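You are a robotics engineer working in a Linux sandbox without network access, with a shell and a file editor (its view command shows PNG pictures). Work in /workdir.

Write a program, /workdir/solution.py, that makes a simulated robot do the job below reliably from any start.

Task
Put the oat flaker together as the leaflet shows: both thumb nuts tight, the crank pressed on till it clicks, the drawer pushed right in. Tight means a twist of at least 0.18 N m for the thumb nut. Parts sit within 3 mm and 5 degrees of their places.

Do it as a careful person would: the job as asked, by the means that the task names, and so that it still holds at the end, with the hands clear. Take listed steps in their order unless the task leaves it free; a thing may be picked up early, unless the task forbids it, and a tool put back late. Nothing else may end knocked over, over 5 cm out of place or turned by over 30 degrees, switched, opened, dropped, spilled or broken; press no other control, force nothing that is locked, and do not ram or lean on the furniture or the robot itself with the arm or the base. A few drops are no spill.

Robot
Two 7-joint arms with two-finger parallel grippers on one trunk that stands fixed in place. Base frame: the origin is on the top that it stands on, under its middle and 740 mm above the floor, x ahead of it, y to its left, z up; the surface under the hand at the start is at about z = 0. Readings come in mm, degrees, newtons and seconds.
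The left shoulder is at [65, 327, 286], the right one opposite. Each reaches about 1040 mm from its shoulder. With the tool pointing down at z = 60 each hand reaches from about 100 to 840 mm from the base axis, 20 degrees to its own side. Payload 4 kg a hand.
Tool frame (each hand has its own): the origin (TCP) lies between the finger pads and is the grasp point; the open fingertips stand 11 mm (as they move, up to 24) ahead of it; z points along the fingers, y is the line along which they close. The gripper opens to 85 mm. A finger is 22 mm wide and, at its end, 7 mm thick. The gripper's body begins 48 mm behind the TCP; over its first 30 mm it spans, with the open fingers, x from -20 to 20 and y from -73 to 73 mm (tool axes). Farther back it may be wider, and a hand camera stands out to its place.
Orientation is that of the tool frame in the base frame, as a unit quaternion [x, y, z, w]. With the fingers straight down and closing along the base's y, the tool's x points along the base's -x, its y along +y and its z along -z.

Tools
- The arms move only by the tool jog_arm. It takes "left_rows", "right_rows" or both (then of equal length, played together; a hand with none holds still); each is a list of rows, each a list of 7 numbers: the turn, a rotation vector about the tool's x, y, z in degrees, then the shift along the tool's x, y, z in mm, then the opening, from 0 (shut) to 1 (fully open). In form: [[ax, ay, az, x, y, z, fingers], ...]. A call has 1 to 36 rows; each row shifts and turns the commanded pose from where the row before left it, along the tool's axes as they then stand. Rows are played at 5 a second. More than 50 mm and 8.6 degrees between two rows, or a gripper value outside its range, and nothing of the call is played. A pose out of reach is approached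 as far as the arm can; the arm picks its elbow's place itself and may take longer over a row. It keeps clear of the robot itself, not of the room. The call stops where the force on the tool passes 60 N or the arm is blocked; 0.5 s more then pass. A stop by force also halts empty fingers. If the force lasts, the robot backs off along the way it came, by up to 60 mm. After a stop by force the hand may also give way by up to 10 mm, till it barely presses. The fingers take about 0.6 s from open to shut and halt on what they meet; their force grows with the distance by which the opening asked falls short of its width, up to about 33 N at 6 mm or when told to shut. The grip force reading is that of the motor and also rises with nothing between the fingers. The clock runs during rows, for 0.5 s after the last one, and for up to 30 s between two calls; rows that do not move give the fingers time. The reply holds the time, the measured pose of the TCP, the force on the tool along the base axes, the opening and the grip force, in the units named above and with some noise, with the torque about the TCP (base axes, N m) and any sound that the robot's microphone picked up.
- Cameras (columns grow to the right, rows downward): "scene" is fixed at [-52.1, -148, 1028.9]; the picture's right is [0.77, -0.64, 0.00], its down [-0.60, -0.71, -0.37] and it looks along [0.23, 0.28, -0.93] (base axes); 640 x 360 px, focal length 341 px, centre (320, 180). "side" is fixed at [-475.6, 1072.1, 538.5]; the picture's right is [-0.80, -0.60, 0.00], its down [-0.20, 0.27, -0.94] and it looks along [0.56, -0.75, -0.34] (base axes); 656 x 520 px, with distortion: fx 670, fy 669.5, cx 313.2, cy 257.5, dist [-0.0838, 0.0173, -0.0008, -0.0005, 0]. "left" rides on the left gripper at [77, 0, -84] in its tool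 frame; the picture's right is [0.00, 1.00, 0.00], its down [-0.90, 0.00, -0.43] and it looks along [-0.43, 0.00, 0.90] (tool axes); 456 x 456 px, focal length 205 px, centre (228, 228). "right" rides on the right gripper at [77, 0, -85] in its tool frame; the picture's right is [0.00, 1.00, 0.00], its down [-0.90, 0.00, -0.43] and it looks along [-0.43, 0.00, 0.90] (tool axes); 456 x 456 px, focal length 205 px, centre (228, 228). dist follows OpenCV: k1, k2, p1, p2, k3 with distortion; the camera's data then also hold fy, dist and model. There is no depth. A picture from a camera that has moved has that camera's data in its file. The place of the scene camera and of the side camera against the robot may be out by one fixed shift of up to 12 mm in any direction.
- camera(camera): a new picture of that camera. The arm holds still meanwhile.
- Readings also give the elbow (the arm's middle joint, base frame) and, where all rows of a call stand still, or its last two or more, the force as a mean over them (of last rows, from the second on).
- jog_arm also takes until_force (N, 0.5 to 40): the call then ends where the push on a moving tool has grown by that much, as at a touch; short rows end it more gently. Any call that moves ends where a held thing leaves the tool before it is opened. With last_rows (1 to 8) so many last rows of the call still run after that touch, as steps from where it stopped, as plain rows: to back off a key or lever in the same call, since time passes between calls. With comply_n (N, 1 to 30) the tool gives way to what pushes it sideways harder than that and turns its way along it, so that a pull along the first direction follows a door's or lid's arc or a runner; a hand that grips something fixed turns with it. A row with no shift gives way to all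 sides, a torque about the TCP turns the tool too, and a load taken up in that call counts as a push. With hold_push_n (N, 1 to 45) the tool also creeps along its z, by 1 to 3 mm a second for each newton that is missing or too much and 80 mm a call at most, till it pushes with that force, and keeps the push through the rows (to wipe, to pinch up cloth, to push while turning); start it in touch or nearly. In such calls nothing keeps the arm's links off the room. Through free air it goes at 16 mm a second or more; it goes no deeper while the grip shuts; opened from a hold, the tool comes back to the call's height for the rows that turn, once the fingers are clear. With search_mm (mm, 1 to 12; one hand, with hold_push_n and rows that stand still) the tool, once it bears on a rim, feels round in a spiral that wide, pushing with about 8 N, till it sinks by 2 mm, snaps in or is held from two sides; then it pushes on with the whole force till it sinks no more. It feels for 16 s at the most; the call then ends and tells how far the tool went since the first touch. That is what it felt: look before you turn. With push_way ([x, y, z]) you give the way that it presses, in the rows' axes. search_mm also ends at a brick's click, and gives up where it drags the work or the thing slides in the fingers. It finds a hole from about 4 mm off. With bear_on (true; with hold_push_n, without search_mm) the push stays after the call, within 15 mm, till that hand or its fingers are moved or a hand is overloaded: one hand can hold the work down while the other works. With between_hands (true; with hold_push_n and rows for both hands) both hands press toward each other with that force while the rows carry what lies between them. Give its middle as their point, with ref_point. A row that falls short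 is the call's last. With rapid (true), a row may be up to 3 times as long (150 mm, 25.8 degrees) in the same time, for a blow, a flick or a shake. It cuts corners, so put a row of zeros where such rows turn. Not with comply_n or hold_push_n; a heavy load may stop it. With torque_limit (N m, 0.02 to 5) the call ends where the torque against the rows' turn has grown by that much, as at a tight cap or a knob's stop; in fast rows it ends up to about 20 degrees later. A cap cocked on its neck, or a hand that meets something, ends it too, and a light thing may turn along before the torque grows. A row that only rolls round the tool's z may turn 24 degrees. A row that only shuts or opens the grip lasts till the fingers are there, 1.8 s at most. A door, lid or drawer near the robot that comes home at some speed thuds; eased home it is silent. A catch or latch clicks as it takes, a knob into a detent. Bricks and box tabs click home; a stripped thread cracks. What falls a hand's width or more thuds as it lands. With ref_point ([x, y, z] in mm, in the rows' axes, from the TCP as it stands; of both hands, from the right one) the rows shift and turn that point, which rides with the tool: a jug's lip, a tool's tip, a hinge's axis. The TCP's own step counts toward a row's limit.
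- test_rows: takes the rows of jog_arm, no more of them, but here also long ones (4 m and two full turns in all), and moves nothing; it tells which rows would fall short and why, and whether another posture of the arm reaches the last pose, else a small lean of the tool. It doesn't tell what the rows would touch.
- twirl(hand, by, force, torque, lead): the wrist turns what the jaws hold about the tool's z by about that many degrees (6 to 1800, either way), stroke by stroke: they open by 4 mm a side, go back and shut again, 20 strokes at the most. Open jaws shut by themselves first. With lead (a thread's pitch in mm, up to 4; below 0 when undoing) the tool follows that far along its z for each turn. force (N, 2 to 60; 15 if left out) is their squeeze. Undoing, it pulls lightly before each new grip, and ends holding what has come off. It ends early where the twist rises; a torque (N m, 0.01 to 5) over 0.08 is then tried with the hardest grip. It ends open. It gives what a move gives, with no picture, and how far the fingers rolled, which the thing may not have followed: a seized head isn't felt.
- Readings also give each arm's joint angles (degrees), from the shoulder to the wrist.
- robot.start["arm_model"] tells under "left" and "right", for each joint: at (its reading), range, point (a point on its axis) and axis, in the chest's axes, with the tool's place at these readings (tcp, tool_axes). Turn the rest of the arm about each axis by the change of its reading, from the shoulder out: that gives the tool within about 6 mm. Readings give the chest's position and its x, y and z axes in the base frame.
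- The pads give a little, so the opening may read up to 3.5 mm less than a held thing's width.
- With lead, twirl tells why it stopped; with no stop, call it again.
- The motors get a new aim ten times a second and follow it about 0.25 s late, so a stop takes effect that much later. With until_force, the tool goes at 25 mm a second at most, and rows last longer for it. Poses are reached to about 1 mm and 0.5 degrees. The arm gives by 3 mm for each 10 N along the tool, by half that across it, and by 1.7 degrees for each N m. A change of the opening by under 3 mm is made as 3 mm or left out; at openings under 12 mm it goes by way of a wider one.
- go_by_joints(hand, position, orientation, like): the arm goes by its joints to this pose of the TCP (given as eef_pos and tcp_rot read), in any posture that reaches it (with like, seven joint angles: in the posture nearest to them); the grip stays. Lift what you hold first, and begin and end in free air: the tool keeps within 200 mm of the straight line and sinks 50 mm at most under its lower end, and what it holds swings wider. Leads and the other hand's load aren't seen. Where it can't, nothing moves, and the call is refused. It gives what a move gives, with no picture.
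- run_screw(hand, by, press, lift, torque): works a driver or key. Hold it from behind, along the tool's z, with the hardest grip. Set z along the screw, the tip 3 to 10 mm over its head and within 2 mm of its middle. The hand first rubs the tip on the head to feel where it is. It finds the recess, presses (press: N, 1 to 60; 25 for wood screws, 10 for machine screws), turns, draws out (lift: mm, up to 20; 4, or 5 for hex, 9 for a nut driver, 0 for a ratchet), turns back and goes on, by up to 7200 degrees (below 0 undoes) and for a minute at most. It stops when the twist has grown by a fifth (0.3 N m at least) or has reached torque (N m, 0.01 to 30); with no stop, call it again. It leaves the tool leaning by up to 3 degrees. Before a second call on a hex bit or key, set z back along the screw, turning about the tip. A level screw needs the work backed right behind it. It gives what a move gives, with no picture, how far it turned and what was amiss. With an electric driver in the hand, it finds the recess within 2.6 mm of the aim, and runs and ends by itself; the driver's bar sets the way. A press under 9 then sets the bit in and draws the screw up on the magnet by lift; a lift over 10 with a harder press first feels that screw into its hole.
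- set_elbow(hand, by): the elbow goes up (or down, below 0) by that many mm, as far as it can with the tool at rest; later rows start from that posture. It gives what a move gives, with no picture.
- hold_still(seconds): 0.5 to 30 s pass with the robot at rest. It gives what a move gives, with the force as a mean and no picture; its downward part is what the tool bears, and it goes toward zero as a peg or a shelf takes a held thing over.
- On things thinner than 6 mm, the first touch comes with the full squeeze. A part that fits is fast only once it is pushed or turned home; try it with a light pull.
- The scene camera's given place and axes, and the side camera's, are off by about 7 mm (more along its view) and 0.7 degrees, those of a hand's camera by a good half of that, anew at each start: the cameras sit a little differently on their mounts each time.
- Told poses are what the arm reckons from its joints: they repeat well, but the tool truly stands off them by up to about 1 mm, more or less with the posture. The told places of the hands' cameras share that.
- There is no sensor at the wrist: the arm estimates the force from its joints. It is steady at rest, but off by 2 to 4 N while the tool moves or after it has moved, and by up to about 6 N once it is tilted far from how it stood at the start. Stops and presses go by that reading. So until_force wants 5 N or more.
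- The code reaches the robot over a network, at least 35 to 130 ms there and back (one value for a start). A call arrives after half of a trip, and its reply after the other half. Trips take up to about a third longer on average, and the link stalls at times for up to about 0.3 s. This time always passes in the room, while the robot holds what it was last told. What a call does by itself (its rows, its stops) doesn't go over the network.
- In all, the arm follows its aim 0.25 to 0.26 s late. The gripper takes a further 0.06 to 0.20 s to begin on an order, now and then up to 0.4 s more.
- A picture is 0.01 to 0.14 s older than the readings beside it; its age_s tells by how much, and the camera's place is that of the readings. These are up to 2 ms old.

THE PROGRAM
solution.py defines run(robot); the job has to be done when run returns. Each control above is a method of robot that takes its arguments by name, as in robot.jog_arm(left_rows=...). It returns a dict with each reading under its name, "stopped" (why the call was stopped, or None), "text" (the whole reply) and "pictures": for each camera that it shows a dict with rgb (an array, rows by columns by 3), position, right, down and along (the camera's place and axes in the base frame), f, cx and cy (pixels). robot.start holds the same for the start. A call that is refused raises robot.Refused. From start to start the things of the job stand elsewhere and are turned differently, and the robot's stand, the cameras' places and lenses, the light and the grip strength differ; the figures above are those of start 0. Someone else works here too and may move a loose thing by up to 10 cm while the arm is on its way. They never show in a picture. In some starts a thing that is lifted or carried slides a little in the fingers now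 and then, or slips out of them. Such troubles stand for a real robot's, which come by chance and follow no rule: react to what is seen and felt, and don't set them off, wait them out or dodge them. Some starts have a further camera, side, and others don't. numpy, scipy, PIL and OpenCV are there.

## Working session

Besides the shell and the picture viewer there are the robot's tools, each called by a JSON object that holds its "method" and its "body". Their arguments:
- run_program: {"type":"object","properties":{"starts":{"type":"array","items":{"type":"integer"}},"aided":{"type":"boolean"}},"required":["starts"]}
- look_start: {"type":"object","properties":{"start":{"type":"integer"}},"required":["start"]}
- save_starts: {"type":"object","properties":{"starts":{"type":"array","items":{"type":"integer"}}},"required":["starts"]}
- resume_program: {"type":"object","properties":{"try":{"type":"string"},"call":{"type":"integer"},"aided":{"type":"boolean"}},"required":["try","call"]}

Start 0 reads:
clock: 0.0
left_eef_pos: [433.1, 328.2, 347.8]
left_tcp_rot: [0.0, 1.0, 0.0, 0.0]
left_force: [0.0, 0.0, 0.0]
left_ft_torque: [0.0, 0.0, 0.0]
left_grip_width: 85.3
left_grasp_force: 0.0
left_joint angles: [120.4, -33.7, 83.2, 91.4, 33.5, 92.6, 143.2]
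left_elbow: [185.1, 520.9, 638.9]
right_eef_pos: [444.1, -115.7, 286.8]
right_tcp_rot: [0.001, 1.0, 0.001, 0.0]
right_force: [0.0, 0.0, 0.0]
right_ft_torque: [0.0, 0.0, 0.0]
right_grip_width: 85.3
right_grasp_force: 0.1
right_joint angles: [6.6, 22.4, -32.6, 86.1, 12.2, 75.0, 139.6]
right_elbow: [217.0, -318.1, 676.2]
chest position: [-0.1, -0.1, 285.8]
chest axes: [[1.0, -0.0004, 0.0], [0.0004, 1.0, 0.0], [0.0, 0.0, 1.0]]
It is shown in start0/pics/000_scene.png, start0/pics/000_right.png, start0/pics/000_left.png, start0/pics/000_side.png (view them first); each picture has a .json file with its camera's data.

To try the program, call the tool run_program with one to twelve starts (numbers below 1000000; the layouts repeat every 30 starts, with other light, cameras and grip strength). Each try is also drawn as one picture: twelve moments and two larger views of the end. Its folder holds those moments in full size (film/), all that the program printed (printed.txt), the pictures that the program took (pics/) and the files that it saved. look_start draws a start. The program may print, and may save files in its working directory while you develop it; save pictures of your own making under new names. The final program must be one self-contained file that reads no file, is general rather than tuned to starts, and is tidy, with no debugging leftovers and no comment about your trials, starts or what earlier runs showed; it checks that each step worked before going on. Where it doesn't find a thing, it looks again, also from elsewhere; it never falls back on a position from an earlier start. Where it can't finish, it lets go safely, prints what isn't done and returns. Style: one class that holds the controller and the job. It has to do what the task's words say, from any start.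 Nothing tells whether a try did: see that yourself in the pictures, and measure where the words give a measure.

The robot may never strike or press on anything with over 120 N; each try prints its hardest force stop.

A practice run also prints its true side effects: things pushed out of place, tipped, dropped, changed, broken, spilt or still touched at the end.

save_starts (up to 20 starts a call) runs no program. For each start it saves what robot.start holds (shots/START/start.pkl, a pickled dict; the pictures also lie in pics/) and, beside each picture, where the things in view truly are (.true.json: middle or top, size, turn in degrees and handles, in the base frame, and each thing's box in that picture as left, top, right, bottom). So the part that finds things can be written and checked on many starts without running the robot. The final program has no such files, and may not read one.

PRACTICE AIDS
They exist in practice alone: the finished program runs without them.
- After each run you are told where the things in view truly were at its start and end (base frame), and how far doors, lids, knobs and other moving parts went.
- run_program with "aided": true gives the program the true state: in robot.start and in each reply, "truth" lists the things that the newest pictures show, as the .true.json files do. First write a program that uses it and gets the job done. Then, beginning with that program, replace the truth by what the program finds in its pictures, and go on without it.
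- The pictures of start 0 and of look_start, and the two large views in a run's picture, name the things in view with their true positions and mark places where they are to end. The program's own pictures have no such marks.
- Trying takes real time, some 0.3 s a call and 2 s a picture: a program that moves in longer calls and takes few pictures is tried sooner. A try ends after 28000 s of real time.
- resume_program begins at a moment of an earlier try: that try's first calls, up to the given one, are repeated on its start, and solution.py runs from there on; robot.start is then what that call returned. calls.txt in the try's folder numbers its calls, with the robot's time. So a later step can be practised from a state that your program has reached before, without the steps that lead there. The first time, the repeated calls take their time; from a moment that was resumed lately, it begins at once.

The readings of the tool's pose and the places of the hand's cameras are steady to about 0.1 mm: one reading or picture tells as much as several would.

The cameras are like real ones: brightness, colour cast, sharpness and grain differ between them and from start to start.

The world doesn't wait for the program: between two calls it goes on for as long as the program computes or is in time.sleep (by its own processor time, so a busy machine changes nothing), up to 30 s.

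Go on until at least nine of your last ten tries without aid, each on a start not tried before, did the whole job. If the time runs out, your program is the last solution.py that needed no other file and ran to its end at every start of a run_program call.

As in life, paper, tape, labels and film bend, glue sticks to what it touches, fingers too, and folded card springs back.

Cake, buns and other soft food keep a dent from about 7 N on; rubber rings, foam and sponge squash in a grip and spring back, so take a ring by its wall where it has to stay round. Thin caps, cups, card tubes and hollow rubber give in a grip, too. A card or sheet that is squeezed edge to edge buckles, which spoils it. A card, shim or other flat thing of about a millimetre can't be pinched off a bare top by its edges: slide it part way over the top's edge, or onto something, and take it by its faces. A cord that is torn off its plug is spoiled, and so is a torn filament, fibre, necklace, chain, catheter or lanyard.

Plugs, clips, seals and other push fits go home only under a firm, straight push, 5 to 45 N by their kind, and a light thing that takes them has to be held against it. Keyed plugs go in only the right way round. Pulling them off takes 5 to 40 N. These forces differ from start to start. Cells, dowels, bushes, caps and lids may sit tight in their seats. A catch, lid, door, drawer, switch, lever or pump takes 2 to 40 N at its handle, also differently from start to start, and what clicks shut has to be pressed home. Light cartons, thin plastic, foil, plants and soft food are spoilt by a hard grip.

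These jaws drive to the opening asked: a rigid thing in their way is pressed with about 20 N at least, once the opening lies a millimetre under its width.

```bash
cd /workdir; ls -laR . | head -50; cat start0/pics/*.json | head -150; nproc; python -V; pip list 2>/dev/null
```

```text
.:
total 16
drwxr-xr-x  4 agent agent 4096 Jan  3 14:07 .
drwxr-xr-x 22 root  root  4096 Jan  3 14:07 ..
drwxr-xr-x  2 agent agent 4096 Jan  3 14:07 pics
drwxr-xr-x  3 agent agent 4096 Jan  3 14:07 start0

./pics:
total 8
drwxr-xr-x 2 agent agent 4096 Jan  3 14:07 .
drwxr-xr-x 4 agent agent 4096 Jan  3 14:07 ..

./start0:
total 12
drwxr-xr-x 3 agent agent 4096 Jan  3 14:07 .
drwxr-xr-x 4 agent agent 4096 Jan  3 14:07 ..
drwxr-xr-x 2 agent agent 4096 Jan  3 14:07 pics

./start0/pics:
total 1460
drwxr-xr-x 2 agent agent   4096 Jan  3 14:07 .
drwxr-xr-x 3 agent agent   4096 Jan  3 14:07 ..
-rw-r--r-- 1 agent agent    194 Jan  1  1970 000_left.json
-rw-r--r-- 1 agent agent 266911 Jan  1  1970 000_left.png
-rw-r--r-- 1 agent agent    193 Jan  1  1970 000_right.json
-rw-r--r-- 1 agent agent 296656 Jan  1  1970 000_right.png
-rw-r--r-- 1 agent agent    196 Jan  1  1970 000_scene.json
-rw-r--r-- 1 agent agent 374055 Jan  1  1970 000_scene.png
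-rw-r--r-- 1 agent agent    275 Jan  1  1970 000_side.json
-rw-r--r-- 1 agent agent 524072 Jan  1  1970 000_side.png
{"position": [355.9, 328.0, 431.4], "right": [0.0013, 1.0, -0.0002], "down": [0.9032, -0.0011, 0.4292], "along": [0.4292, -0.0007, -0.9032], "f": 205.3, "cx": 228.0, "cy": 228.0, "age_s": 0.084}{"position": [367.2, -115.9, 371.7], "right": [0.0016, 1.0, 0.0011], "down": [0.9033, -0.0019, 0.4292], "along": [0.4292, 0.0003, -0.9033], "f": 205.3, "cx": 228.0, "cy": 228.0, "age_s": 0.088}{"position": [-52.1, -148.0, 1028.9], "right": [0.7671, -0.6415, 0.0], "down": [-0.5969, -0.7138, -0.3663], "along": [0.2349, 0.281, -0.9305], "f": 341.2, "cx": 320.0, "cy": 180.0, "age_s": 0.088}{"position": [-475.6, 1072.1, 538.5], "right": [-0.8007, -0.5991, 0.0], "down": [-0.2043, 0.273, -0.9401], "along": [0.5632, -0.7527, -0.341], "f": 670.0, "cx": 313.2, "cy": 257.5, "fy": 669.5, "dist": [-0.0838, 0.0173, -0.0008, -0.0005, 0], "model": "radial", "age_s": 0.08}2
Python 3.13.15
```

View /workdir/start0/pics/000_scene.png

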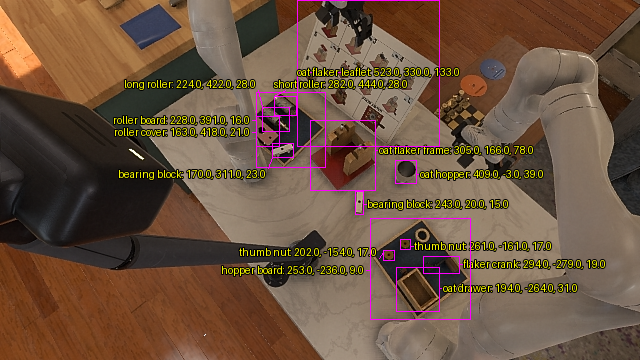

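View /workdir/start0/pics/000_right.png

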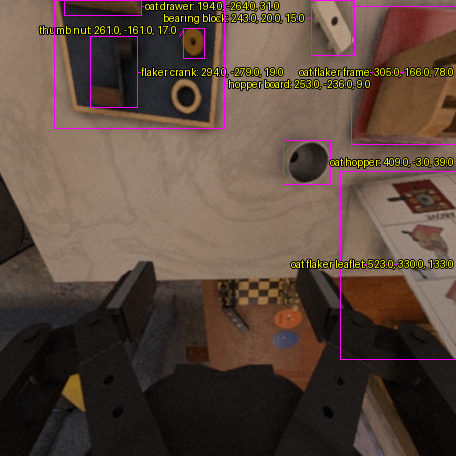

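View /workdir/start0/pics/000_left.png

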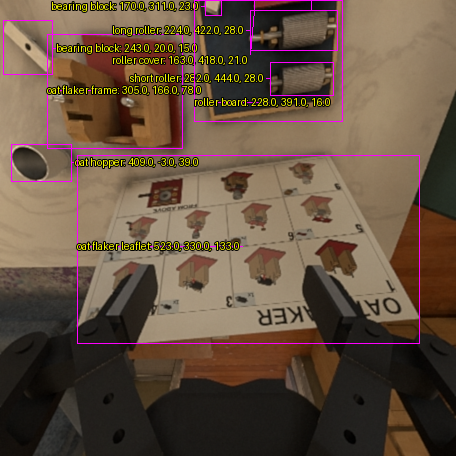

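View /workdir/start0/pics/000_side.png

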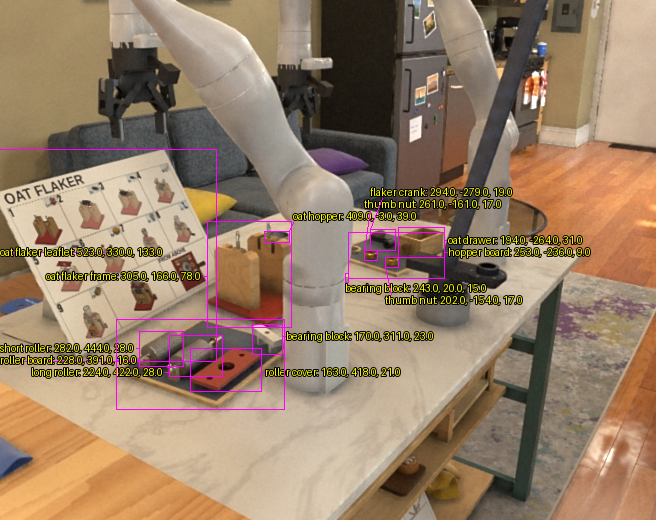

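{"method": "save_starts", "body": {"starts": [0,1,2,3,4,5,6,7,8,9,10,11,12,13,14,15,16,17,18,19]}}

```text
shots/0: start.pkl, pics/000_scene.true.json, pics/000_right.true.json, pics/000_left.true.json, pics/000_side.true.json
shots/1: start.pkl, pics/000_scene.true.json, pics/000_right.true.json, pics/000_left.true.json, pics/000_side.true.json
shots/2: start.pkl, pics/000_scene.true.json, pics/000_right.true.json, pics/000_left.true.json, pics/000_side.true.json
shots/3: start.pkl, pics/000_scene.true.json, pics/000_right.true.json, pics/000_left.true.json, pics/000_side.true.json
shots/4: start.pkl, pics/000_scene.true.json, pics/000_right.true.json, pics/000_left.true.json, pics/000_side.true.json
shots/5: start.pkl, pics/000_scene.true.json, pics/000_right.true.json, pics/000_left.true.json, pics/000_side.true.json
shots/6: start.pkl, pics/000_scene.true.json, pics/000_right.true.json, pics/000_left.true.json, pics/000_side.true.json
shots/7: start.pkl, pics/000_scene.true.json, pics/000_right.true.json, pics/000_left.true.json, pics/000_side.true.json
shots/8: start.pkl, pics/000_scene.true.json, pics/000_right.true.json, pics/000_left.true.json, pics/000_side.true.json
shots/9: start.pkl, pics/000_scene.true.json, pics/000_right.true.json, pics/000_left.true.json, pics/000_side.true.json
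shots/10: start.pkl, pics/000_scene.true.json, pics/000_right.true.json, pics/000_left.true.json, pics/000_side.true.json
shots/11: start.pkl, pics/000_scene.true.json, pics/000_right.true.json, pics/000_left.true.json, pics/000_side.true.json
shots/12: start.pkl, pics/000_scene.true.json, pics/000_right.true.json, pics/000_left.true.json, pics/000_side.true.json
shots/13: start.pkl, pics/000_scene.true.json, pics/000_right.true.json, pics/000_left.true.json, pics/000_side.true.json
shots/14: start.pkl, pics/000_scene.true.json, pics/000_right.true.json, pics/000_left.true.json, pics/000_side.true.json
shots/15: start.pkl, pics/000_scene.true.json, pics/000_right.true.json, pics/000_left.true.json, pics/000_side.true.json
shots/16: start.pkl, pics/000_scene.true.json, pics/000_right.true.json, pics/000_left.true.json, pics/000_side.true.json
shots/17: start.pkl, pics/000_scene.true.json, pics/000_right.true.json, pics/000_left.true.json, pics/000_side.true.json
shots/18: start.pkl, pics/000_scene.true.json, pics/000_right.true.json, pics/000_left.true.json, pics/000_side.true.json
shots/19: start.pkl, pics/000_scene.true.json, pics/000_right.true.json, pics/000_left.true.json, pics/000_side.true.json
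```

```bash
cd /workdir; ls shots/0 shots/0/pics; cat shots/0/pics/000_scene.true.json; echo; python -c "
import pickle
d=pickle.load(open('shots/0/start.pkl','rb'))
for k,v in d.items():
    if k=='pictures':
        for c,p in v.items(): print(c,{a:(b.shape if hasattr(b,'shape') and a=='rgb' else b) for a,b in p.items()})
    else: print(k,v)
"; python -c "import cv2,scipy,numpy,PIL;print(cv2.__version__,scipy.__version__,numpy.__version__,PIL.__version__)"; python -c "import torch"; python -c "import matplotlib"; python -c "import sklearn"; python -c "import numba"; which gcc; free -g
```

```text
shots/0:
pics
start.pkl

shots/0/pics:
000_left.json
000_left.png
000_left.true.json
000_right.json
000_right.png
000_right.true.json
000_scene.json
000_scene.png
000_scene.true.json
000_side.json
000_side.png
000_side.true.json
{"time_s": 0.0, "things": [{"name": "oat flaker frame", "centre": [305.0, 166.0, 78.0], "size": [150.0, 160.0, 156.0], "yaw": -93.0, "tilt": 0, "foot_top_z": [0.0, 156.0], "box": [310, 120, 375, 190]}, {"name": "short roller", "centre": [282.0, 444.0, 28.0], "size": [36.0, 36.0, 99.0], "yaw": 7.0, "tilt": 90, "foot_top_z": [7.0, 49.0], "box": [274, 96, 296, 115]}, {"name": "long roller", "centre": [224.0, 422.0, 28.0], "size": [36.0, 36.0, 128.0], "yaw": 7.0, "tilt": 90, "foot_top_z": [7.0, 49.0], "box": [262, 107, 289, 131]}, {"name": "bearing block", "centre": [170.0, 311.0, 23.0], "size": [18.0, 68.0, 30.0], "yaw": -108.0, "tilt": 0, "foot_top_z": [8.0, 38.0], "box": [272, 143, 293, 157]}, {"name": "bearing block", "centre": [243.0, 20.0, 15.0], "size": [18.0, 68.0, 30.0], "yaw": -47.0, "tilt": 0, "foot_top_z": [0.0, 30.0], "box": [355, 191, 363, 214]}, {"name": "roller cover", "centre": [163.0, 418.0, 21.0], "size": [114.0, 52.0, 6.0], "yaw": -83.0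, "tilt": 0, "foot_top_z": [18.0, 24.0], "box": [256, 116, 279, 146]}, {"name": "oat hopper", "centre": [409.0, -3.0, 39.0], "size": [58.0, 58.0, 78.0], "yaw": -139.0, "tilt": 0, "foot_top_z": [0.0, 78.0], "box": [395, 160, 416, 183]}, {"name": "oat drawer", "centre": [194.0, -264.0, 31.0], "size": [62.0, 115.0, 46.0], "yaw": 173.0, "tilt": 0, "foot_top_z": [8.0, 54.0], "box": [396, 267, 439, 311]}, {"name": "thumb nut", "centre": [202.0, -154.0, 17.0], "size": [28.0, 28.0, 17.0], "yaw": -97.0, "tilt": 0, "foot_top_z": [8.0, 25.0], "box": [383, 250, 394, 260]}, {"name": "thumb nut", "centre": [261.0, -161.0, 17.0], "size": [28.0, 28.0, 17.0], "yaw": -97.0, "tilt": 0, "foot_top_z": [8.0, 25.0], "box": [400, 239, 410, 249]}, {"name": "flaker crank", "centre": [294.0, -279.0, 19.0], "size": [22.0, 82.0, 66.0], "yaw": -102.0, "tilt": 90, "foot_top_z": [8.0, 30.0], "box": [423, 256, 459, 273]}, {"name": "oat flaker leaflet", "centre": [523.0, 330.0, 133.0], "size": [420.0, 193.0, 265.0], "yaw": -82.0, "tilt": 0, "foot_top_z": [0.0, 265.0], "box": [297, 0, 439, 146]}, {"name": "hopper board", "centre": [253.0, -236.0, 9.0], "size": [220.0, 200.0, 17.0], "yaw": -97.0, "tilt": 0, "foot_top_z": [0.0, 17.0], "box": [370, 218, 470, 319]}, {"name": "roller board", "centre": [228.0, 391.0, 16.0], "size": [220.0, 200.0, 31.0], "yaw": -83.0, "tilt": 0, "foot_top_z": [0.0, 31.0], "box": [256, 92, 325, 167]}]}
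stopped None
text clock: 0.0
left_eef_pos: [433.1, 328.2, 347.8]
left_tcp_rot: [0.0, 1.0, 0.0, 0.0]
left_force: [0.0, 0.0, 0.0]
left_ft_torque: [0.0, 0.0, 0.0]
left_grip_width: 85.3
left_grasp_force: 0.0
left_joint angles: [120.4, -33.7, 83.2, 91.4, 33.5, 92.6, 143.2]
left_elbow: [185.1, 520.9, 638.9]
right_eef_pos: [444.1, -115.7, 286.8]
right_tcp_rot: [0.001, 1.0, 0.001, 0.0]
right_force: [0.0, 0.0, 0.0]
right_ft_torque: [0.0, 0.0, 0.0]
right_grip_width: 85.3
right_grasp_force: 0.1
right_joint angles: [6.6, 22.4, -32.6, 86.1, 12.2, 75.0, 139.6]
right_elbow: [217.0, -318.1, 676.2]
chest position: [-0.1, -0.1, 285.8]
chest axes: [[1.0, -0.0004, 0.0], [0.0004, 1.0, 0.0], [0.0, 0.0, 1.0]]
clock 0.0
left_eef_pos [433.1, 328.2, 347.8]
left_tcp_rot [0.0, 1.0, 0.0, 0.0]
left_force [0.0, 0.0, 0.0]
left_ft_torque [0.0, 0.0, 0.0]
left_grip_width 85.3
left_grasp_force 0.0
left_joint angles [120.4, -33.7, 83.2, 91.4, 33.5, 92.6, 143.2]
left_elbow [185.1, 520.9, 638.9]
right_eef_pos [444.1, -115.7, 286.8]
right_tcp_rot [0.001, 1.0, 0.001, 0.0]
right_force [0.0, 0.0, 0.0]
right_ft_torque [0.0, 0.0, 0.0]
right_grip_width 85.3
right_grasp_force 0.1
right_joint angles [6.6, 22.4, -32.6, 86.1, 12.2, 75.0, 139.6]
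right_elbow [217.0, -318.1, 676.2]
chest position [-0.1, -0.1, 285.8]
chest axes [[1.0, -0.0004, 0.0], [0.0004, 1.0, 0.0], [0.0, 0.0, 1.0]]
scene {'position': array([ -52.1, -148. , 1028.9]), 'right': array([ 0.7671, -0.6415,  0.    ]), 'down': array([-0.5969, -0.7138, -0.3663]), 'along': array([ 0.2349,  0.281 , -0.9305]), 'f': 341.2, 'cx': 320.0, 'cy': 180.0, 'age_s': 0.088, 'rgb': (360, 640, 3)}
right {'position': array([ 367.2, -115.9,  371.7]), 'right': array([0.0016, 1.    , 0.0011]), 'down': array([ 0.9033, -0.0019,  0.4292]), 'along': array([ 4.292e-01,  3.000e-04, -9.033e-01]), 'f': 205.3, 'cx': 228.0, 'cy': 228.0, 'age_s': 0.088, 'rgb': (456, 456, 3)}
left {'position': array([355.9, 328. , 431.4]), 'right': array([ 1.3e-03,  1.0e+00, -2.0e-04]), 'down': array([ 0.9032, -0.0011,  0.4292]), 'along': array([ 4.292e-01, -7.000e-04, -9.032e-01]), 'f': 205.3, 'cx': 228.0, 'cy': 228.0, 'age_s': 0.084, 'rgb': (456, 456, 3)}
side {'position': array([-475.6, 1072.1,  538.5]), 'right': array([-0.8007, -0.5991,  0.    ]), 'down': array([-0.2043,  0.273 , -0.9401]), 'along': array([ 0.5632, -0.7527, -0.341 ]), 'f': 670.0, 'cx': 313.2, 'cy': 257.5, 'fy': 669.5, 'dist': array([-0.0838,  0.0173, -0.0008, -0.0005,  0.    ]), 'model': 'radial', 'age_s': 0.08, 'rgb': (520, 656, 3)}
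arm_model {'left': {'at': [120.43, -33.69, 83.24, 91.35, 33.46, 92.61, 143.19], 'range': [[-175.0, 175.0], [-126.0, 126.0], [-175.0, 175.0], [2.0, 145.0], [-175.0, 175.0], [-117.0, 117.0], [-175.0, 175.0]], 'point': [[60.0, 330.0, -128.3], [64.6, 327.3, 0.0], [129.2, 424.7, 175.1], [185.0, 521.1, 353.7], [348.4, 392.2, 366.7], [433.0, 328.6, 371.5], [432.9, 328.5, 204.0]], 'axis': [[0.0, 0.0, -1.0], [0.8622, -0.5065, 0.0], [0.2809, 0.4782, 0.8321], [0.52, 0.6528, -0.5508], [0.7998, -0.5986, 0.0456], [0.5992, 0.8006, 0.0], [0.0, 0.0, -1.0]], 'slides': [False, False, False, False, False, False, False], 'tcp': [432.9, 328.5, 62.0], 'tool_axes': [[-1.0, 0.0, 0.0], [0.0, 1.0, 0.0], [0.0, 0.0, -1.0]]}, 'right': {'at': [6.62, 22.44, -32.59, 86.06, 12.23, 75.03, 139.58], 'range': [[-175.0, 175.0], [-126.0, 126.0], [-175.0, 175.0], [2.0, 145.0], [-175.0, 175.0], [-117.0, 117.0], [-175.0, 175.0]], 'point': [[60.0, -330.0, -128.3], [60.6, -335.3, 0.0], [141.1, -332.4, 194.5], [217.1, -318.2, 390.3], [366.7, -182.7, 337.9], [444.5, -116.2, 310.7], [444.4, -115.8, 143.2]], 'axis': [[0.0, 0.0, 1.0], [-0.1153, 0.9933, 0.0], [-0.3791, -0.044, -0.9243], [-0.5917, 0.7795, 0.2056], [-0.7358, -0.6263, 0.2574], [-0.648, 0.7617, 0.0009], [-0.0001, -0.0013, 1.0]], 'slides': [False, False, False, False, False, False, False], 'tcp': [444.4, -115.6, 1.2], 'tool_axes': [[-1.0, 0.0006, -0.0001], [0.0006, 1.0, 0.0013], [0.0001, 0.0013, -1.0]]}}
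4.12.0 1.16.1 2.3.5 12.3.0
               total        used        free      shared  buff/cache   available
Mem:               3           0           3           0           0           3
Swap:              0           0           0Traceback (most recent call last):
  File "<string>", line 1, in <module>
    import torch
ModuleNotFoundError: No module named 'torch'
Traceback (most recent call last):
  File "<string>", line 1, in <module>
    import matplotlib
ModuleNotFoundError: No module named 'matplotlib'
Traceback (most recent call last):
  File "<string>", line 1, in <module>
    import sklearn
ModuleNotFoundError: No module named 'sklearn'
Traceback (most recent call last):
  File "<string>", line 1, in <module>
    import numba
ModuleNotFoundError: No module named 'numba'
which: no gcc in (/usr/local/sbin:/usr/local/bin:/usr/sbin:/usr/bin:/sbin:/bin)
```

```bash
cd /workdir; mkdir -p tmp; cat > mont.py <<'E'
import sys,cv2,numpy as np
def mont(files,out,cols=3,scale=1.0,label=True):
    ims=[]
    for f in files:
        im=cv2.imread(f) if isinstance(f,str) else f
        if scale!=1: im=cv2.resize(im,None,fx=scale,fy=scale,interpolation=cv2.INTER_CUBIC if scale>1 else cv2.INTER_AREA)
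        if label and isinstance(f,str): cv2.putText(im,f[-32:],(3,12),0,0.4,(0,255,0),1)
        ims.append(im)
    H=max(i.shape[0] for i in ims);W=max(i.shape[1] for i in ims)
    rows=(len(ims)+cols-1)//cols
    M=np.zeros((H*rows,W*cols,3),np.uint8)
    for k,i in enumerate(ims):
        M[(k//cols)*H:(k//cols)*H+i.shape[0],(k%cols)*W:(k%cols)*W+i.shape[1]]=i
    cv2.imwrite(out,M)
if __name__=='__main__':
    mont(sys.argv[4:],sys.argv[1],int(sys.argv[2]),float(sys.argv[3]))
E
python mont.py tmp/a.png 3 1 shots/{0,1,2,3,4,5,6,7,8,9,10,11}/pics/000_scene.png
python - <<'E'
import json,glob
for s in range(20):
    t={}
    for c in ['scene']:
        d=json.load(open(f'shots/{s}/pics/000_{c}.true.json'))
    print('---',s)
    print(' | '.join(f"{x['name'].replace('oat ','')} {[int(v) for v in x['centre']]} y{int(x['yaw'])} t{x['tilt']}" for x in d['things']))
E
```

```text
--- 0
flaker frame [305, 166, 78] y-93 t0 | short roller [282, 444, 28] y7 t90 | long roller [224, 422, 28] y7 t90 | bearing block [170, 311, 23] y-108 t0 | bearing block [243, 20, 15] y-47 t0 | roller cover [163, 418, 21] y-83 t0 | hopper [409, -3, 39] y-139 t0 | drawer [194, -264, 31] y173 t0 | thumb nut [202, -154, 17] y-97 t0 | thumb nut [261, -161, 17] y-97 t0 | flaker crank [294, -279, 19] y-102 t90 | flaker leaflet [523, 330, 133] y-82 t0 | hopper board [253, -236, 9] y-97 t0 | roller board [228, 391, 16] y-83 t0
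--- 1
flaker frame [263, 30, 78] y-101 t0 | short roller [291, 328, 28] y-6 t90 | long roller [230, 320, 28] y-6 t90 | bearing block [173, 217, 23] y-96 t0 | bearing block [378, 171, 15] y-149 t0 | roller cover [170, 331, 21] y-96 t0 | hopper [217, -121, 39] y-94 t0 | drawer [169, -414, 31] y175 t0 | thumb nut [174, -304, 17] y-95 t0 | thumb nut [234, -310, 17] y-95 t0 | flaker crank [270, -426, 19] y-100 t90 | flaker leaflet [526, 158, 133] y-92 t0 | roller board [228, 290, 16] y-96 t0 | hopper board [227, -384, 9] y-95 t0
--- 2
flaker frame [320, 114, 78] y-102 t0 | short roller [348, 404, 28] y3 t90 | long roller [288, 387, 28] y3 t90 | bearing block [247, 276, 23] y-87 t0 | bearing block [400, 304, 19] y-110 t12 | roller cover [227, 389, 21] y-87 t0 | hopper [416, -75, 39] y46 t0 | drawer [244, -340, 31] y-174 t0 | thumb nut [227, -231, 17] y-84 t0 | thumb nut [287, -225, 17] y-84 t0 | flaker crank [344, -332, 19] y-89 t90 | flaker leaflet [556, 245, 133] y-89 t0 | roller board [291, 357, 16] y-87 t0 | hopper board [295, -299, 9] y-84 t0
--- 3
flaker frame [300, 95, 78] y-78 t0 | short roller [339, 383, 28] y0 t90 | long roller [279, 368, 28] y0 t90 | bearing block [233, 259, 23] y-90 t0 | bearing block [454, 150, 15] y-173 t0 | roller cover [218, 372, 21] y-90 t0 | hopper [407, -40, 39] y121 t0 | drawer [269, -362, 31] y-177 t0 | thumb nut [258, -253, 17] y-87 t0 | thumb nut [318, -250, 17] y-87 t0 | flaker crank [370, -360, 19] y-92 t90 | flaker leaflet [587, 282, 133] y-89 t0 | hopper board [322, -325, 9] y-87 t0 | roller board [280, 338, 16] y-90 t0
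--- 4
flaker frame [307, 77, 78] y-96 t0 | short roller [387, 359, 28] y-3 t90 | long roller [327, 348, 28] y-3 t90 | bearing block [244, 277, 23] y90 t0 | bearing block [462, 375, 15] y9 t0 | roller cover [266, 356, 21] y-93 t0 | hopper [519, -60, 39] y-66 t0 | drawer [211, -362, 31] y177 t0 | thumb nut [213, -252, 17] y-93 t0 | thumb nut [272, -255, 17] y-93 t0 | flaker crank [312, -371, 19] y-99 t90 | flaker leaflet [602, 210, 133] y-94 t0 | hopper board [268, -330, 9] y-93 t0 | roller board [325, 318, 16] y-93 t0
--- 5
flaker frame [332, 60, 78] y-106 t0 | short roller [371, 365, 28] y-6 t90 | long roller [310, 357, 28] y-6 t90 | bearing block [253, 253, 23] y-96 t0 | bearing block [456, 407, 15] y-153 t0 | roller cover [250, 367, 21] y-96 t0 | hopper [247, -483, 39] y13 t0 | drawer [244, -369, 31] y180 t0 | thumb nut [239, -259, 17] y-90 t0 | thumb nut [299, -259, 17] y-90 t0 | flaker crank [345, -372, 19] y-95 t90 | flaker leaflet [601, 260, 133] y-88 t0 | roller board [308, 326, 16] y-96 t0 | hopper board [299, -334, 9] y-90 t0
--- 6
flaker frame [306, 124, 78] y-101 t0 | short roller [362, 400, 28] y5 t90 | long roller [304, 380, 28] y5 t90 | bearing block [228, 268, 23] y72 t0 | bearing block [429, 503, 15] y-68 t0 | roller cover [242, 379, 21] y-85 t0 | hopper [551, -2, 39] y-68 t0 | drawer [295, -339, 31] y176 t0 | thumb nut [297, -229, 17] y-94 t0 | thumb nut [356, -232, 17] y-94 t0 | flaker crank [395, -348, 19] y-99 t90 | flaker leaflet [604, 283, 133] y-86 t0 | roller board [307, 350, 16] y-85 t0 | hopper board [352, -307, 9] y-94 t0
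--- 7
flaker frame [316, 51, 78] y-87 t0 | short roller [347, 337, 28] y6 t90 | long roller [289, 317, 28] y6 t90 | bearing block [240, 197, 23] y89 t0 | bearing block [383, 232, 23] y-72 t0 | roller cover [227, 315, 21] y-84 t0 | hopper [427, -70, 39] y94 t0 | drawer [291, -403, 31] y-174 t0 | thumb nut [274, -294, 17] y-84 t0 | thumb nut [334, -288, 17] y-84 t0 | flaker crank [392, -395, 19] y-89 t90 | flaker leaflet [583, 204, 133] y-85 t0 | hopper board [342, -362, 9] y-84 t0 | roller board [293, 286, 16] y-84 t0
--- 8
flaker frame [326, 68, 78] y-81 t0 | short roller [363, 379, 28] y-1 t90 | long roller [303, 367, 28] y-1 t90 | bearing block [254, 259, 23] y-91 t0 | bearing block [234, -52, 15] y104 t0 | roller cover [242, 372, 21] y-91 t0 | hopper [444, -456, 39] y-165 t0 | drawer [248, -305, 31] y169 t0 | thumb nut [264, -196, 17] y-101 t0 | thumb nut [323, -207, 17] y-101 t0 | flaker crank [347, -327, 19] y-106 t90 | hopper board [309, -281, 9] y-101 t0 | flaker leaflet [546, 217, 133] y-90 t0
--- 9
flaker frame [305, 98, 78] y-102 t0 | short roller [362, 394, 28] y-4 t90 | long roller [301, 383, 28] y-3 t90 | bearing block [248, 277, 23] y-94 t0 | bearing block [438, 195, 15] y-176 t0 | roller cover [240, 391, 21] y-94 t0 | hopper [437, -125, 39] y-6 t0 | drawer [228, -337, 31] y179 t0 | thumb nut [224, -227, 17] y-91 t0 | thumb nut [284, -228, 17] y-91 t0 | flaker crank [329, -341, 19] y-96 t90 | flaker leaflet [586, 210, 133] y-93 t0 | roller board [300, 352, 16] y-94 t0 | hopper board [283, -303, 9] y-91 t0
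--- 10
flaker frame [298, 75, 78] y-102 t0 | short roller [383, 355, 28] y-4 t90 | long roller [322, 345, 28] y-4 t90 | bearing block [250, 235, 23] y81 t0 | bearing block [422, 237, 19] y62 t12 | roller cover [261, 353, 21] y-94 t0 | hopper [348, -278, 48] y-93 t0 | drawer [226, -373, 31] y177 t0 | thumb nut [226, -263, 17] y-93 t0 | thumb nut [286, -266, 17] y-93 t0 | flaker crank [327, -381, 19] y-98 t90 | flaker leaflet [605, 199, 133] y-95 t0 | roller board [321, 314, 16] y-94 t0 | hopper board [283, -341, 9] y-93 t0
--- 11
flaker frame [260, 183, 78] y-84 t0 | short roller [331, 469, 28] y-2 t90 | long roller [270, 457, 28] y-2 t90 | bearing block [220, 350, 23] y-92 t0 | bearing block [370, 294, 15] y-89 t0 | roller cover [209, 463, 21] y-92 t0 | hopper [285, 24, 39] y-147 t0 | drawer [207, -272, 31] y-178 t0 | thumb nut [199, -162, 17] y-88 t0 | thumb nut [259, -160, 17] y-88 t0 | flaker crank [308, -272, 19] y-94 t90 | flaker leaflet [541, 320, 133] y-89 t0 | roller board [270, 426, 16] y-92 t0 | hopper board [261, -235, 9] y-88 t0
--- 12
flaker frame [343, 91, 78] y-101 t0 | short roller [417, 387, 28] y-3 t90 | long roller [357, 376, 28] y-3 t90 | bearing block [265, 273, 23] y121 t0 | bearing block [494, 421, 15] y40 t0 | roller cover [296, 383, 21] y-93 t0 | hopper [447, -100, 39] y73 t0 | drawer [247, -335, 31] y177 t0 | thumb nut [248, -225, 17] y-93 t0 | thumb nut [308, -228, 17] y-93 t0 | flaker crank [347, -344, 19] y-99 t90 | roller board [356, 345, 16] y-93 t0 | flaker leaflet [633, 199, 133] y-93 t0 | hopper board [304, -303, 9] y-93 t0
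--- 13
flaker frame [314, 111, 78] y-82 t0 | short roller [364, 376, 28] y-2 t90 | long roller [303, 364, 28] y-2 t90 | bearing block [203, 258, 19] y-78 t12 | bearing block [447, 270, 15] y-4 t180 | roller cover [242, 370, 21] y-92 t0 | hopper [436, -360, 39] y-170 t0 | drawer [204, -334, 31] y-180 t0 | thumb nut [199, -224, 17] y-90 t0 | thumb nut [259, -224, 17] y-90 t0 | flaker crank [305, -337, 19] y-95 t90 | flaker leaflet [557, 269, 133] y-93 t0 | roller board [303, 333, 16] y-92 t0 | hopper board [259, -299, 9] y-90 t0
--- 14
flaker frame [287, 85, 78] y-109 t0 | short roller [375, 354, 28] y-3 t90 | long roller [315, 343, 28] y-3 t90 | bearing block [263, 236, 23] y-93 t0 | bearing block [468, 336, 15] y175 t0 | roller cover [254, 350, 21] y-93 t0 | hopper [424, -356, 39] y-63 t0 | drawer [207, -369, 31] y177 t0 | thumb nut [207, -259, 17] y-93 t0 | thumb nut [267, -261, 17] y-93 t0 | flaker crank [308, -377, 19] y-98 t90 | flaker leaflet [604, 211, 133] y-93 t0 | roller board [314, 312, 16] y-93 t0 | hopper board [264, -336, 9] y-93 t0
--- 15
flaker frame [355, 121, 78] y-95 t0 | short roller [379, 387, 28] y-3 t90 | long roller [318, 377, 28] y-3 t90 | bearing block [266, 271, 23] y-93 t0 | bearing block [389, 272, 23] y-107 t0 | roller cover [257, 384, 21] y-93 t0 | hopper [380, -31, 39] y-17 t0 | drawer [200, -287, 31] y-178 t0 | thumb nut [191, -177, 17] y-88 t0 | thumb nut [251, -175, 17] y-88 t0 | flaker crank [301, -286, 19] y-93 t90 | flaker leaflet [574, 226, 133] y-96 t0 | roller board [317, 346, 16] y-93 t0 | hopper board [254, -250, 9] y-88 t0
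--- 16
flaker frame [304, 98, 78] y-94 t0 | short roller [385, 360, 28] y0 t90 | long roller [325, 345, 28] y0 t90 | bearing block [444, 330, 15] y-21 t0 | bearing block [463, 180, 15] y-26 t0 | roller cover [264, 349, 21] y-90 t0 | hopper [580, -101, 39] y-139 t0 | drawer [252, -373, 31] y-179 t0 | thumb nut [245, -263, 17] y-89 t0 | thumb nut [305, -262, 17] y-89 t0 | flaker crank [353, -374, 19] y-94 t90 | flaker leaflet [596, 231, 133] y-90 t0 | hopper board [306, -337, 9] y-89 t0 | roller board [326, 314, 16] y-90 t0
--- 17
flaker frame [355, 68, 78] y-87 t0 | short roller [399, 344, 28] y-1 t90 | long roller [339, 331, 28] y-1 t90 | bearing block [455, 330, 15] y-8 t0 | bearing block [421, 234, 23] y-171 t0 | roller cover [277, 336, 21] y-91 t0 | hopper [420, -92, 39] y74 t0 | drawer [248, -383, 31] y179 t0 | thumb nut [246, -273, 17] y-91 t0 | thumb nut [306, -275, 17] y-91 t0 | flaker crank [349, -389, 19] y-97 t90 | hopper board [304, -350, 9] y-91 t0 | flaker leaflet [588, 169, 133] y-92 t0 | roller board [339, 300, 16] y-91 t0
--- 18
flaker frame [315, 45, 78] y-97 t0 | short roller [410, 316, 28] y-7 t90 | long roller [348, 309, 28] y-7 t90 | bearing block [206, -90, 15] y168 t0 | bearing block [484, 323, 15] y-171 t0 | roller cover [288, 320, 21] y-97 t0 | hopper [485, -111, 39] y-108 t0 | drawer [183, -390, 31] y177 t0 | thumb nut [185, -279, 17] y-93 t0 | thumb nut [245, -283, 17] y-93 t0 | flaker crank [284, -399, 19] y-99 t90 | flaker leaflet [601, 177, 133] y-96 t0 | roller board [345, 278, 16] y-97 t0 | hopper board [240, -358, 9] y-93 t0
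--- 19
flaker frame [298, 51, 78] y-92 t0 | short roller [352, 319, 28] y3 t90 | long roller [293, 301, 28] y3 t90 | bearing block [252, 190, 23] y-87 t0 | bearing block [472, -89, 15] y17 t0 | roller cover [231, 302, 21] y-87 t0 | hopper [481, -370, 39] y-19 t0 | drawer [258, -418, 31] y-177 t0 | thumb nut [247, -308, 17] y-87 t0 | thumb nut [306, -305, 17] y-87 t0 | flaker crank [359, -415, 19] y-92 t90 | flaker leaflet [554, 200, 133] y-79 t0 | hopper board [311, -380, 9] y-87 t0
```

View /workdir/tmp/a.png

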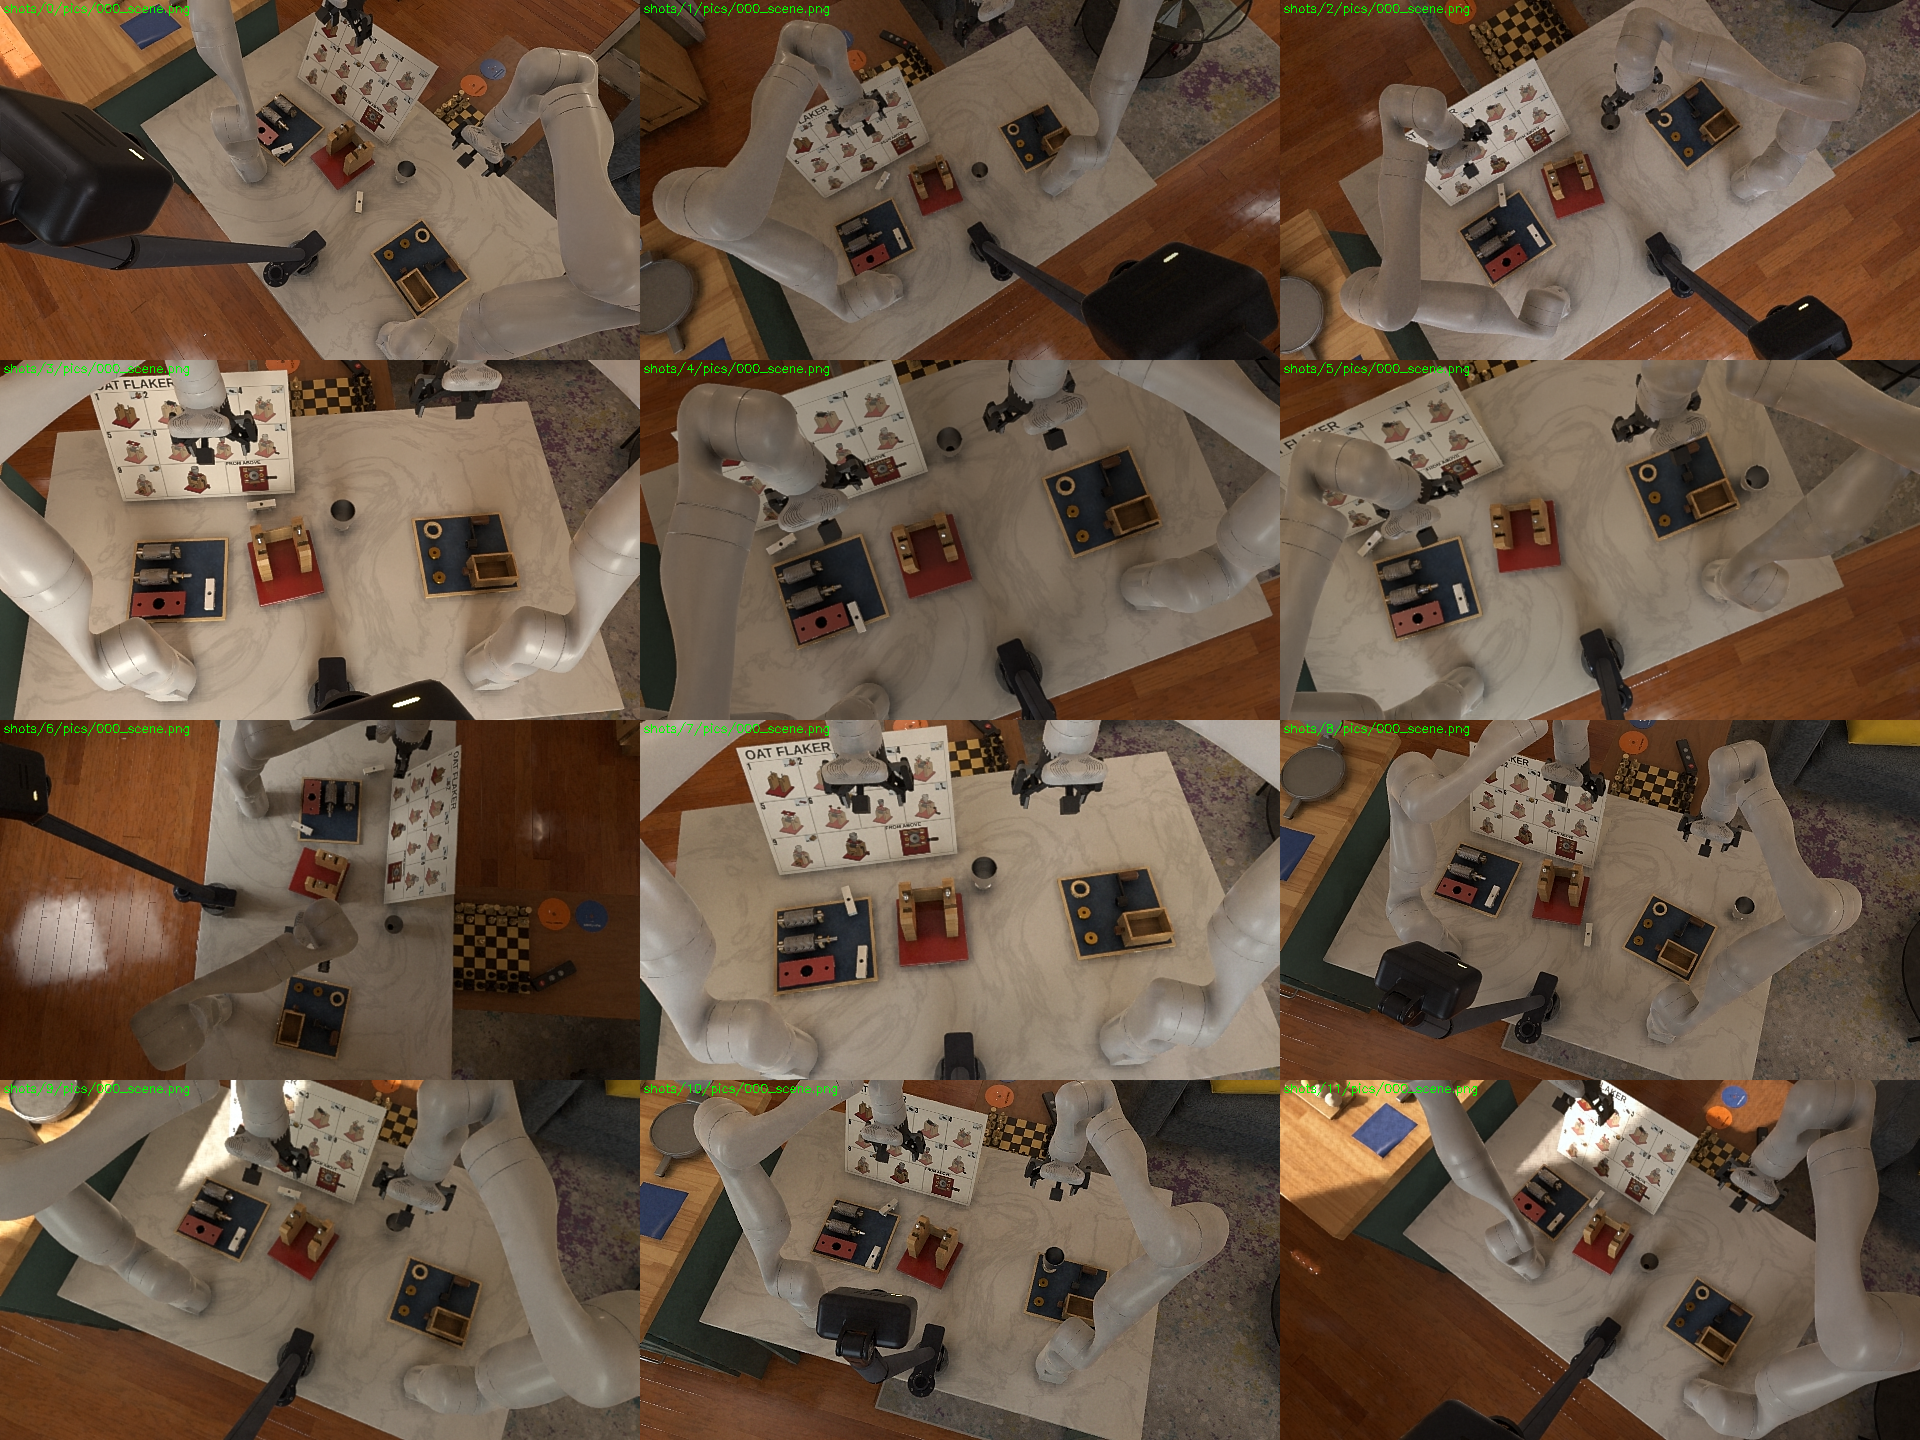

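{"method": "save_starts", "body": {"starts": [20,21,22,23,24,25,26,27,28,29]}}

```text
shots/20: start.pkl, pics/000_scene.true.json, pics/000_right.true.json, pics/000_left.true.json, pics/000_side.true.json
shots/21: start.pkl, pics/000_scene.true.json, pics/000_right.true.json, pics/000_left.true.json, pics/000_side.true.json
shots/22: start.pkl, pics/000_scene.true.json, pics/000_right.true.json, pics/000_left.true.json, pics/000_side.true.json
shots/23: start.pkl, pics/000_scene.true.json, pics/000_right.true.json, pics/000_left.true.json, pics/000_side.true.json
shots/24: start.pkl, pics/000_scene.true.json, pics/000_right.true.json, pics/000_left.true.json, pics/000_side.true.json
shots/25: start.pkl, pics/000_scene.true.json, pics/000_right.true.json, pics/000_left.true.json, pics/000_side.true.json
shots/26: start.pkl, pics/000_scene.true.json, pics/000_right.true.json, pics/000_left.true.json, pics/000_side.true.json
shots/27: start.pkl, pics/000_scene.true.json, pics/000_right.true.json, pics/000_left.true.json, pics/000_side.true.json
shots/28: start.pkl, pics/000_scene.true.json, pics/000_right.true.json, pics/000_left.true.json, pics/000_side.true.json
shots/29: start.pkl, pics/000_scene.true.json, pics/000_right.true.json, pics/000_left.true.json, pics/000_side.true.json
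```

```bash
cd /workdir; cat > base.py <<'E'
import numpy as np, cv2, pickle, time
from scipy.spatial.transform import Rotation as Rot
def rz(a): return Rot.from_euler('z',a,degrees=True).as_matrix()
def ry(a): return Rot.from_euler('y',a,degrees=True).as_matrix()
def rx(a): return Rot.from_euler('x',a,degrees=True).as_matrix()
DOWN=np.diag([-1.,1,-1])
CAMP=np.array([77,0,-84.5]); CAMR=np.array([[0,1,0],[-0.9032,0,-0.4292],[-0.4292,0,0.9032]]).T
class B:
    def __init__(s,robot):
        s.r=robot; s.last=robot.start; s.g={h:robot.start[h+'_grip_width']/85.3 for h in('left','right')}
        s.g={h:min(1,max(0,v)) for h,v in s.g.items()}
        s.n=0
    def pose(s,h):
        return np.array(s.last[h+'_eef_pos'],float),Rot.from_quat(s.last[h+'_tcp_rot']).as_matrix()
    def rows(s,p0,R0,p1,R1,g,step=45,ang=8):
        rv=Rot.from_matrix(R0.T@R1).as_rotvec(degrees=True)
        n=int(max(1,np.ceil(np.linalg.norm(p1-p0)/step),np.ceil(np.linalg.norm(rv)/ang)))
        out=[];R=R0
        for i in range(n):
            d=R.T@(p1-p0)/n
            out.append([*(rv/n),*d,g]);R=R@Rot.from_rotvec(rv/n,degrees=True).as_matrix()
        return [[float(x) for x in r] for r in out]
    def move(s,h,p,R=None,g=None,step=45,ang=8,**kw):
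        p0,R0=s.pose(h)
        if R is None:R=R0
        if g is not None:s.g[h]=g
        rows=s.rows(p0,R0,np.array(p,float),R,s.g[h],step,ang)
        for i in range(0,len(rows),36):
            s.last=s.r.jog_arm(**{h+'_rows':rows[i:i+36]},**kw)
            if s.last['stopped']: print('STOP',s.last['stopped']);break
        p1,R1=s.pose(h)
        print('move',h,np.round(p,1),'err',np.round(p1-p,1),np.round(Rot.from_matrix(R.T@R1).as_rotvec(degrees=True),1),'F',s.last[h+'_force'],'w',s.last[h+'_grip_width'],'t',s.last['clock'],s.last[h+'_joint angles'])
        return s.last
    def look(s,h,target,dist,tilt,az,name=None):
        # camera axis tilt from straight down (deg) towards azimuth az
        R=rz(az)@ry(-(tilt-25.4))@DOWN
        al=R@CAMR[:,2]
        c=np.array(target)-al*dist
        p=c-R@CAMP
        s.move(h,p,R)
        return s.shot(h,name)
    def shot(s,c,name=None):
        o=s.r.camera(camera=c); s.last=o
        pic=o['pictures'][c]
        if name:
            d=dict(pic); d['truth']=o.get('truth'); d['read']={k:v for k,v in o.items() if k not in('pictures','truth')}
            pickle.dump(d,open(name+'.pkl','wb'))
        return pic
E
cat base.py > solution.py; cat >> solution.py <<'E'
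def run(robot):
    b=B(robot)
    print(robot.start.keys()); print(robot.start.get('truth'))
    T={t['name']:t for t in (robot.start['truth']['things'] if isinstance(robot.start['truth'],dict) else robot.start['truth'])}
    L=T['oat flaker leaflet']; c=np.array(L['centre']); az=L['yaw']+90
    Rz=rz(az)
    up=Rz@np.array([193,0,265.]);up/=np.linalg.norm(up)
    lat=Rz@np.array([0,1.,0])
    b.move('left',[380,c[1],360])
    b.look('left',c,260,45,az,'leaf_all')
    print(b.last['text'])
    for j,v in enumerate([75,-15,-105]):
        for i,u in enumerate([150,50,-50,-150]):
            if j==2 and i>=2: d=190
            else: d=175
            b.look('left',c+up*v+lat*u+up*25,d,36,az,f'leaf_{j}{i}')
E
```

```text
(no output)
```

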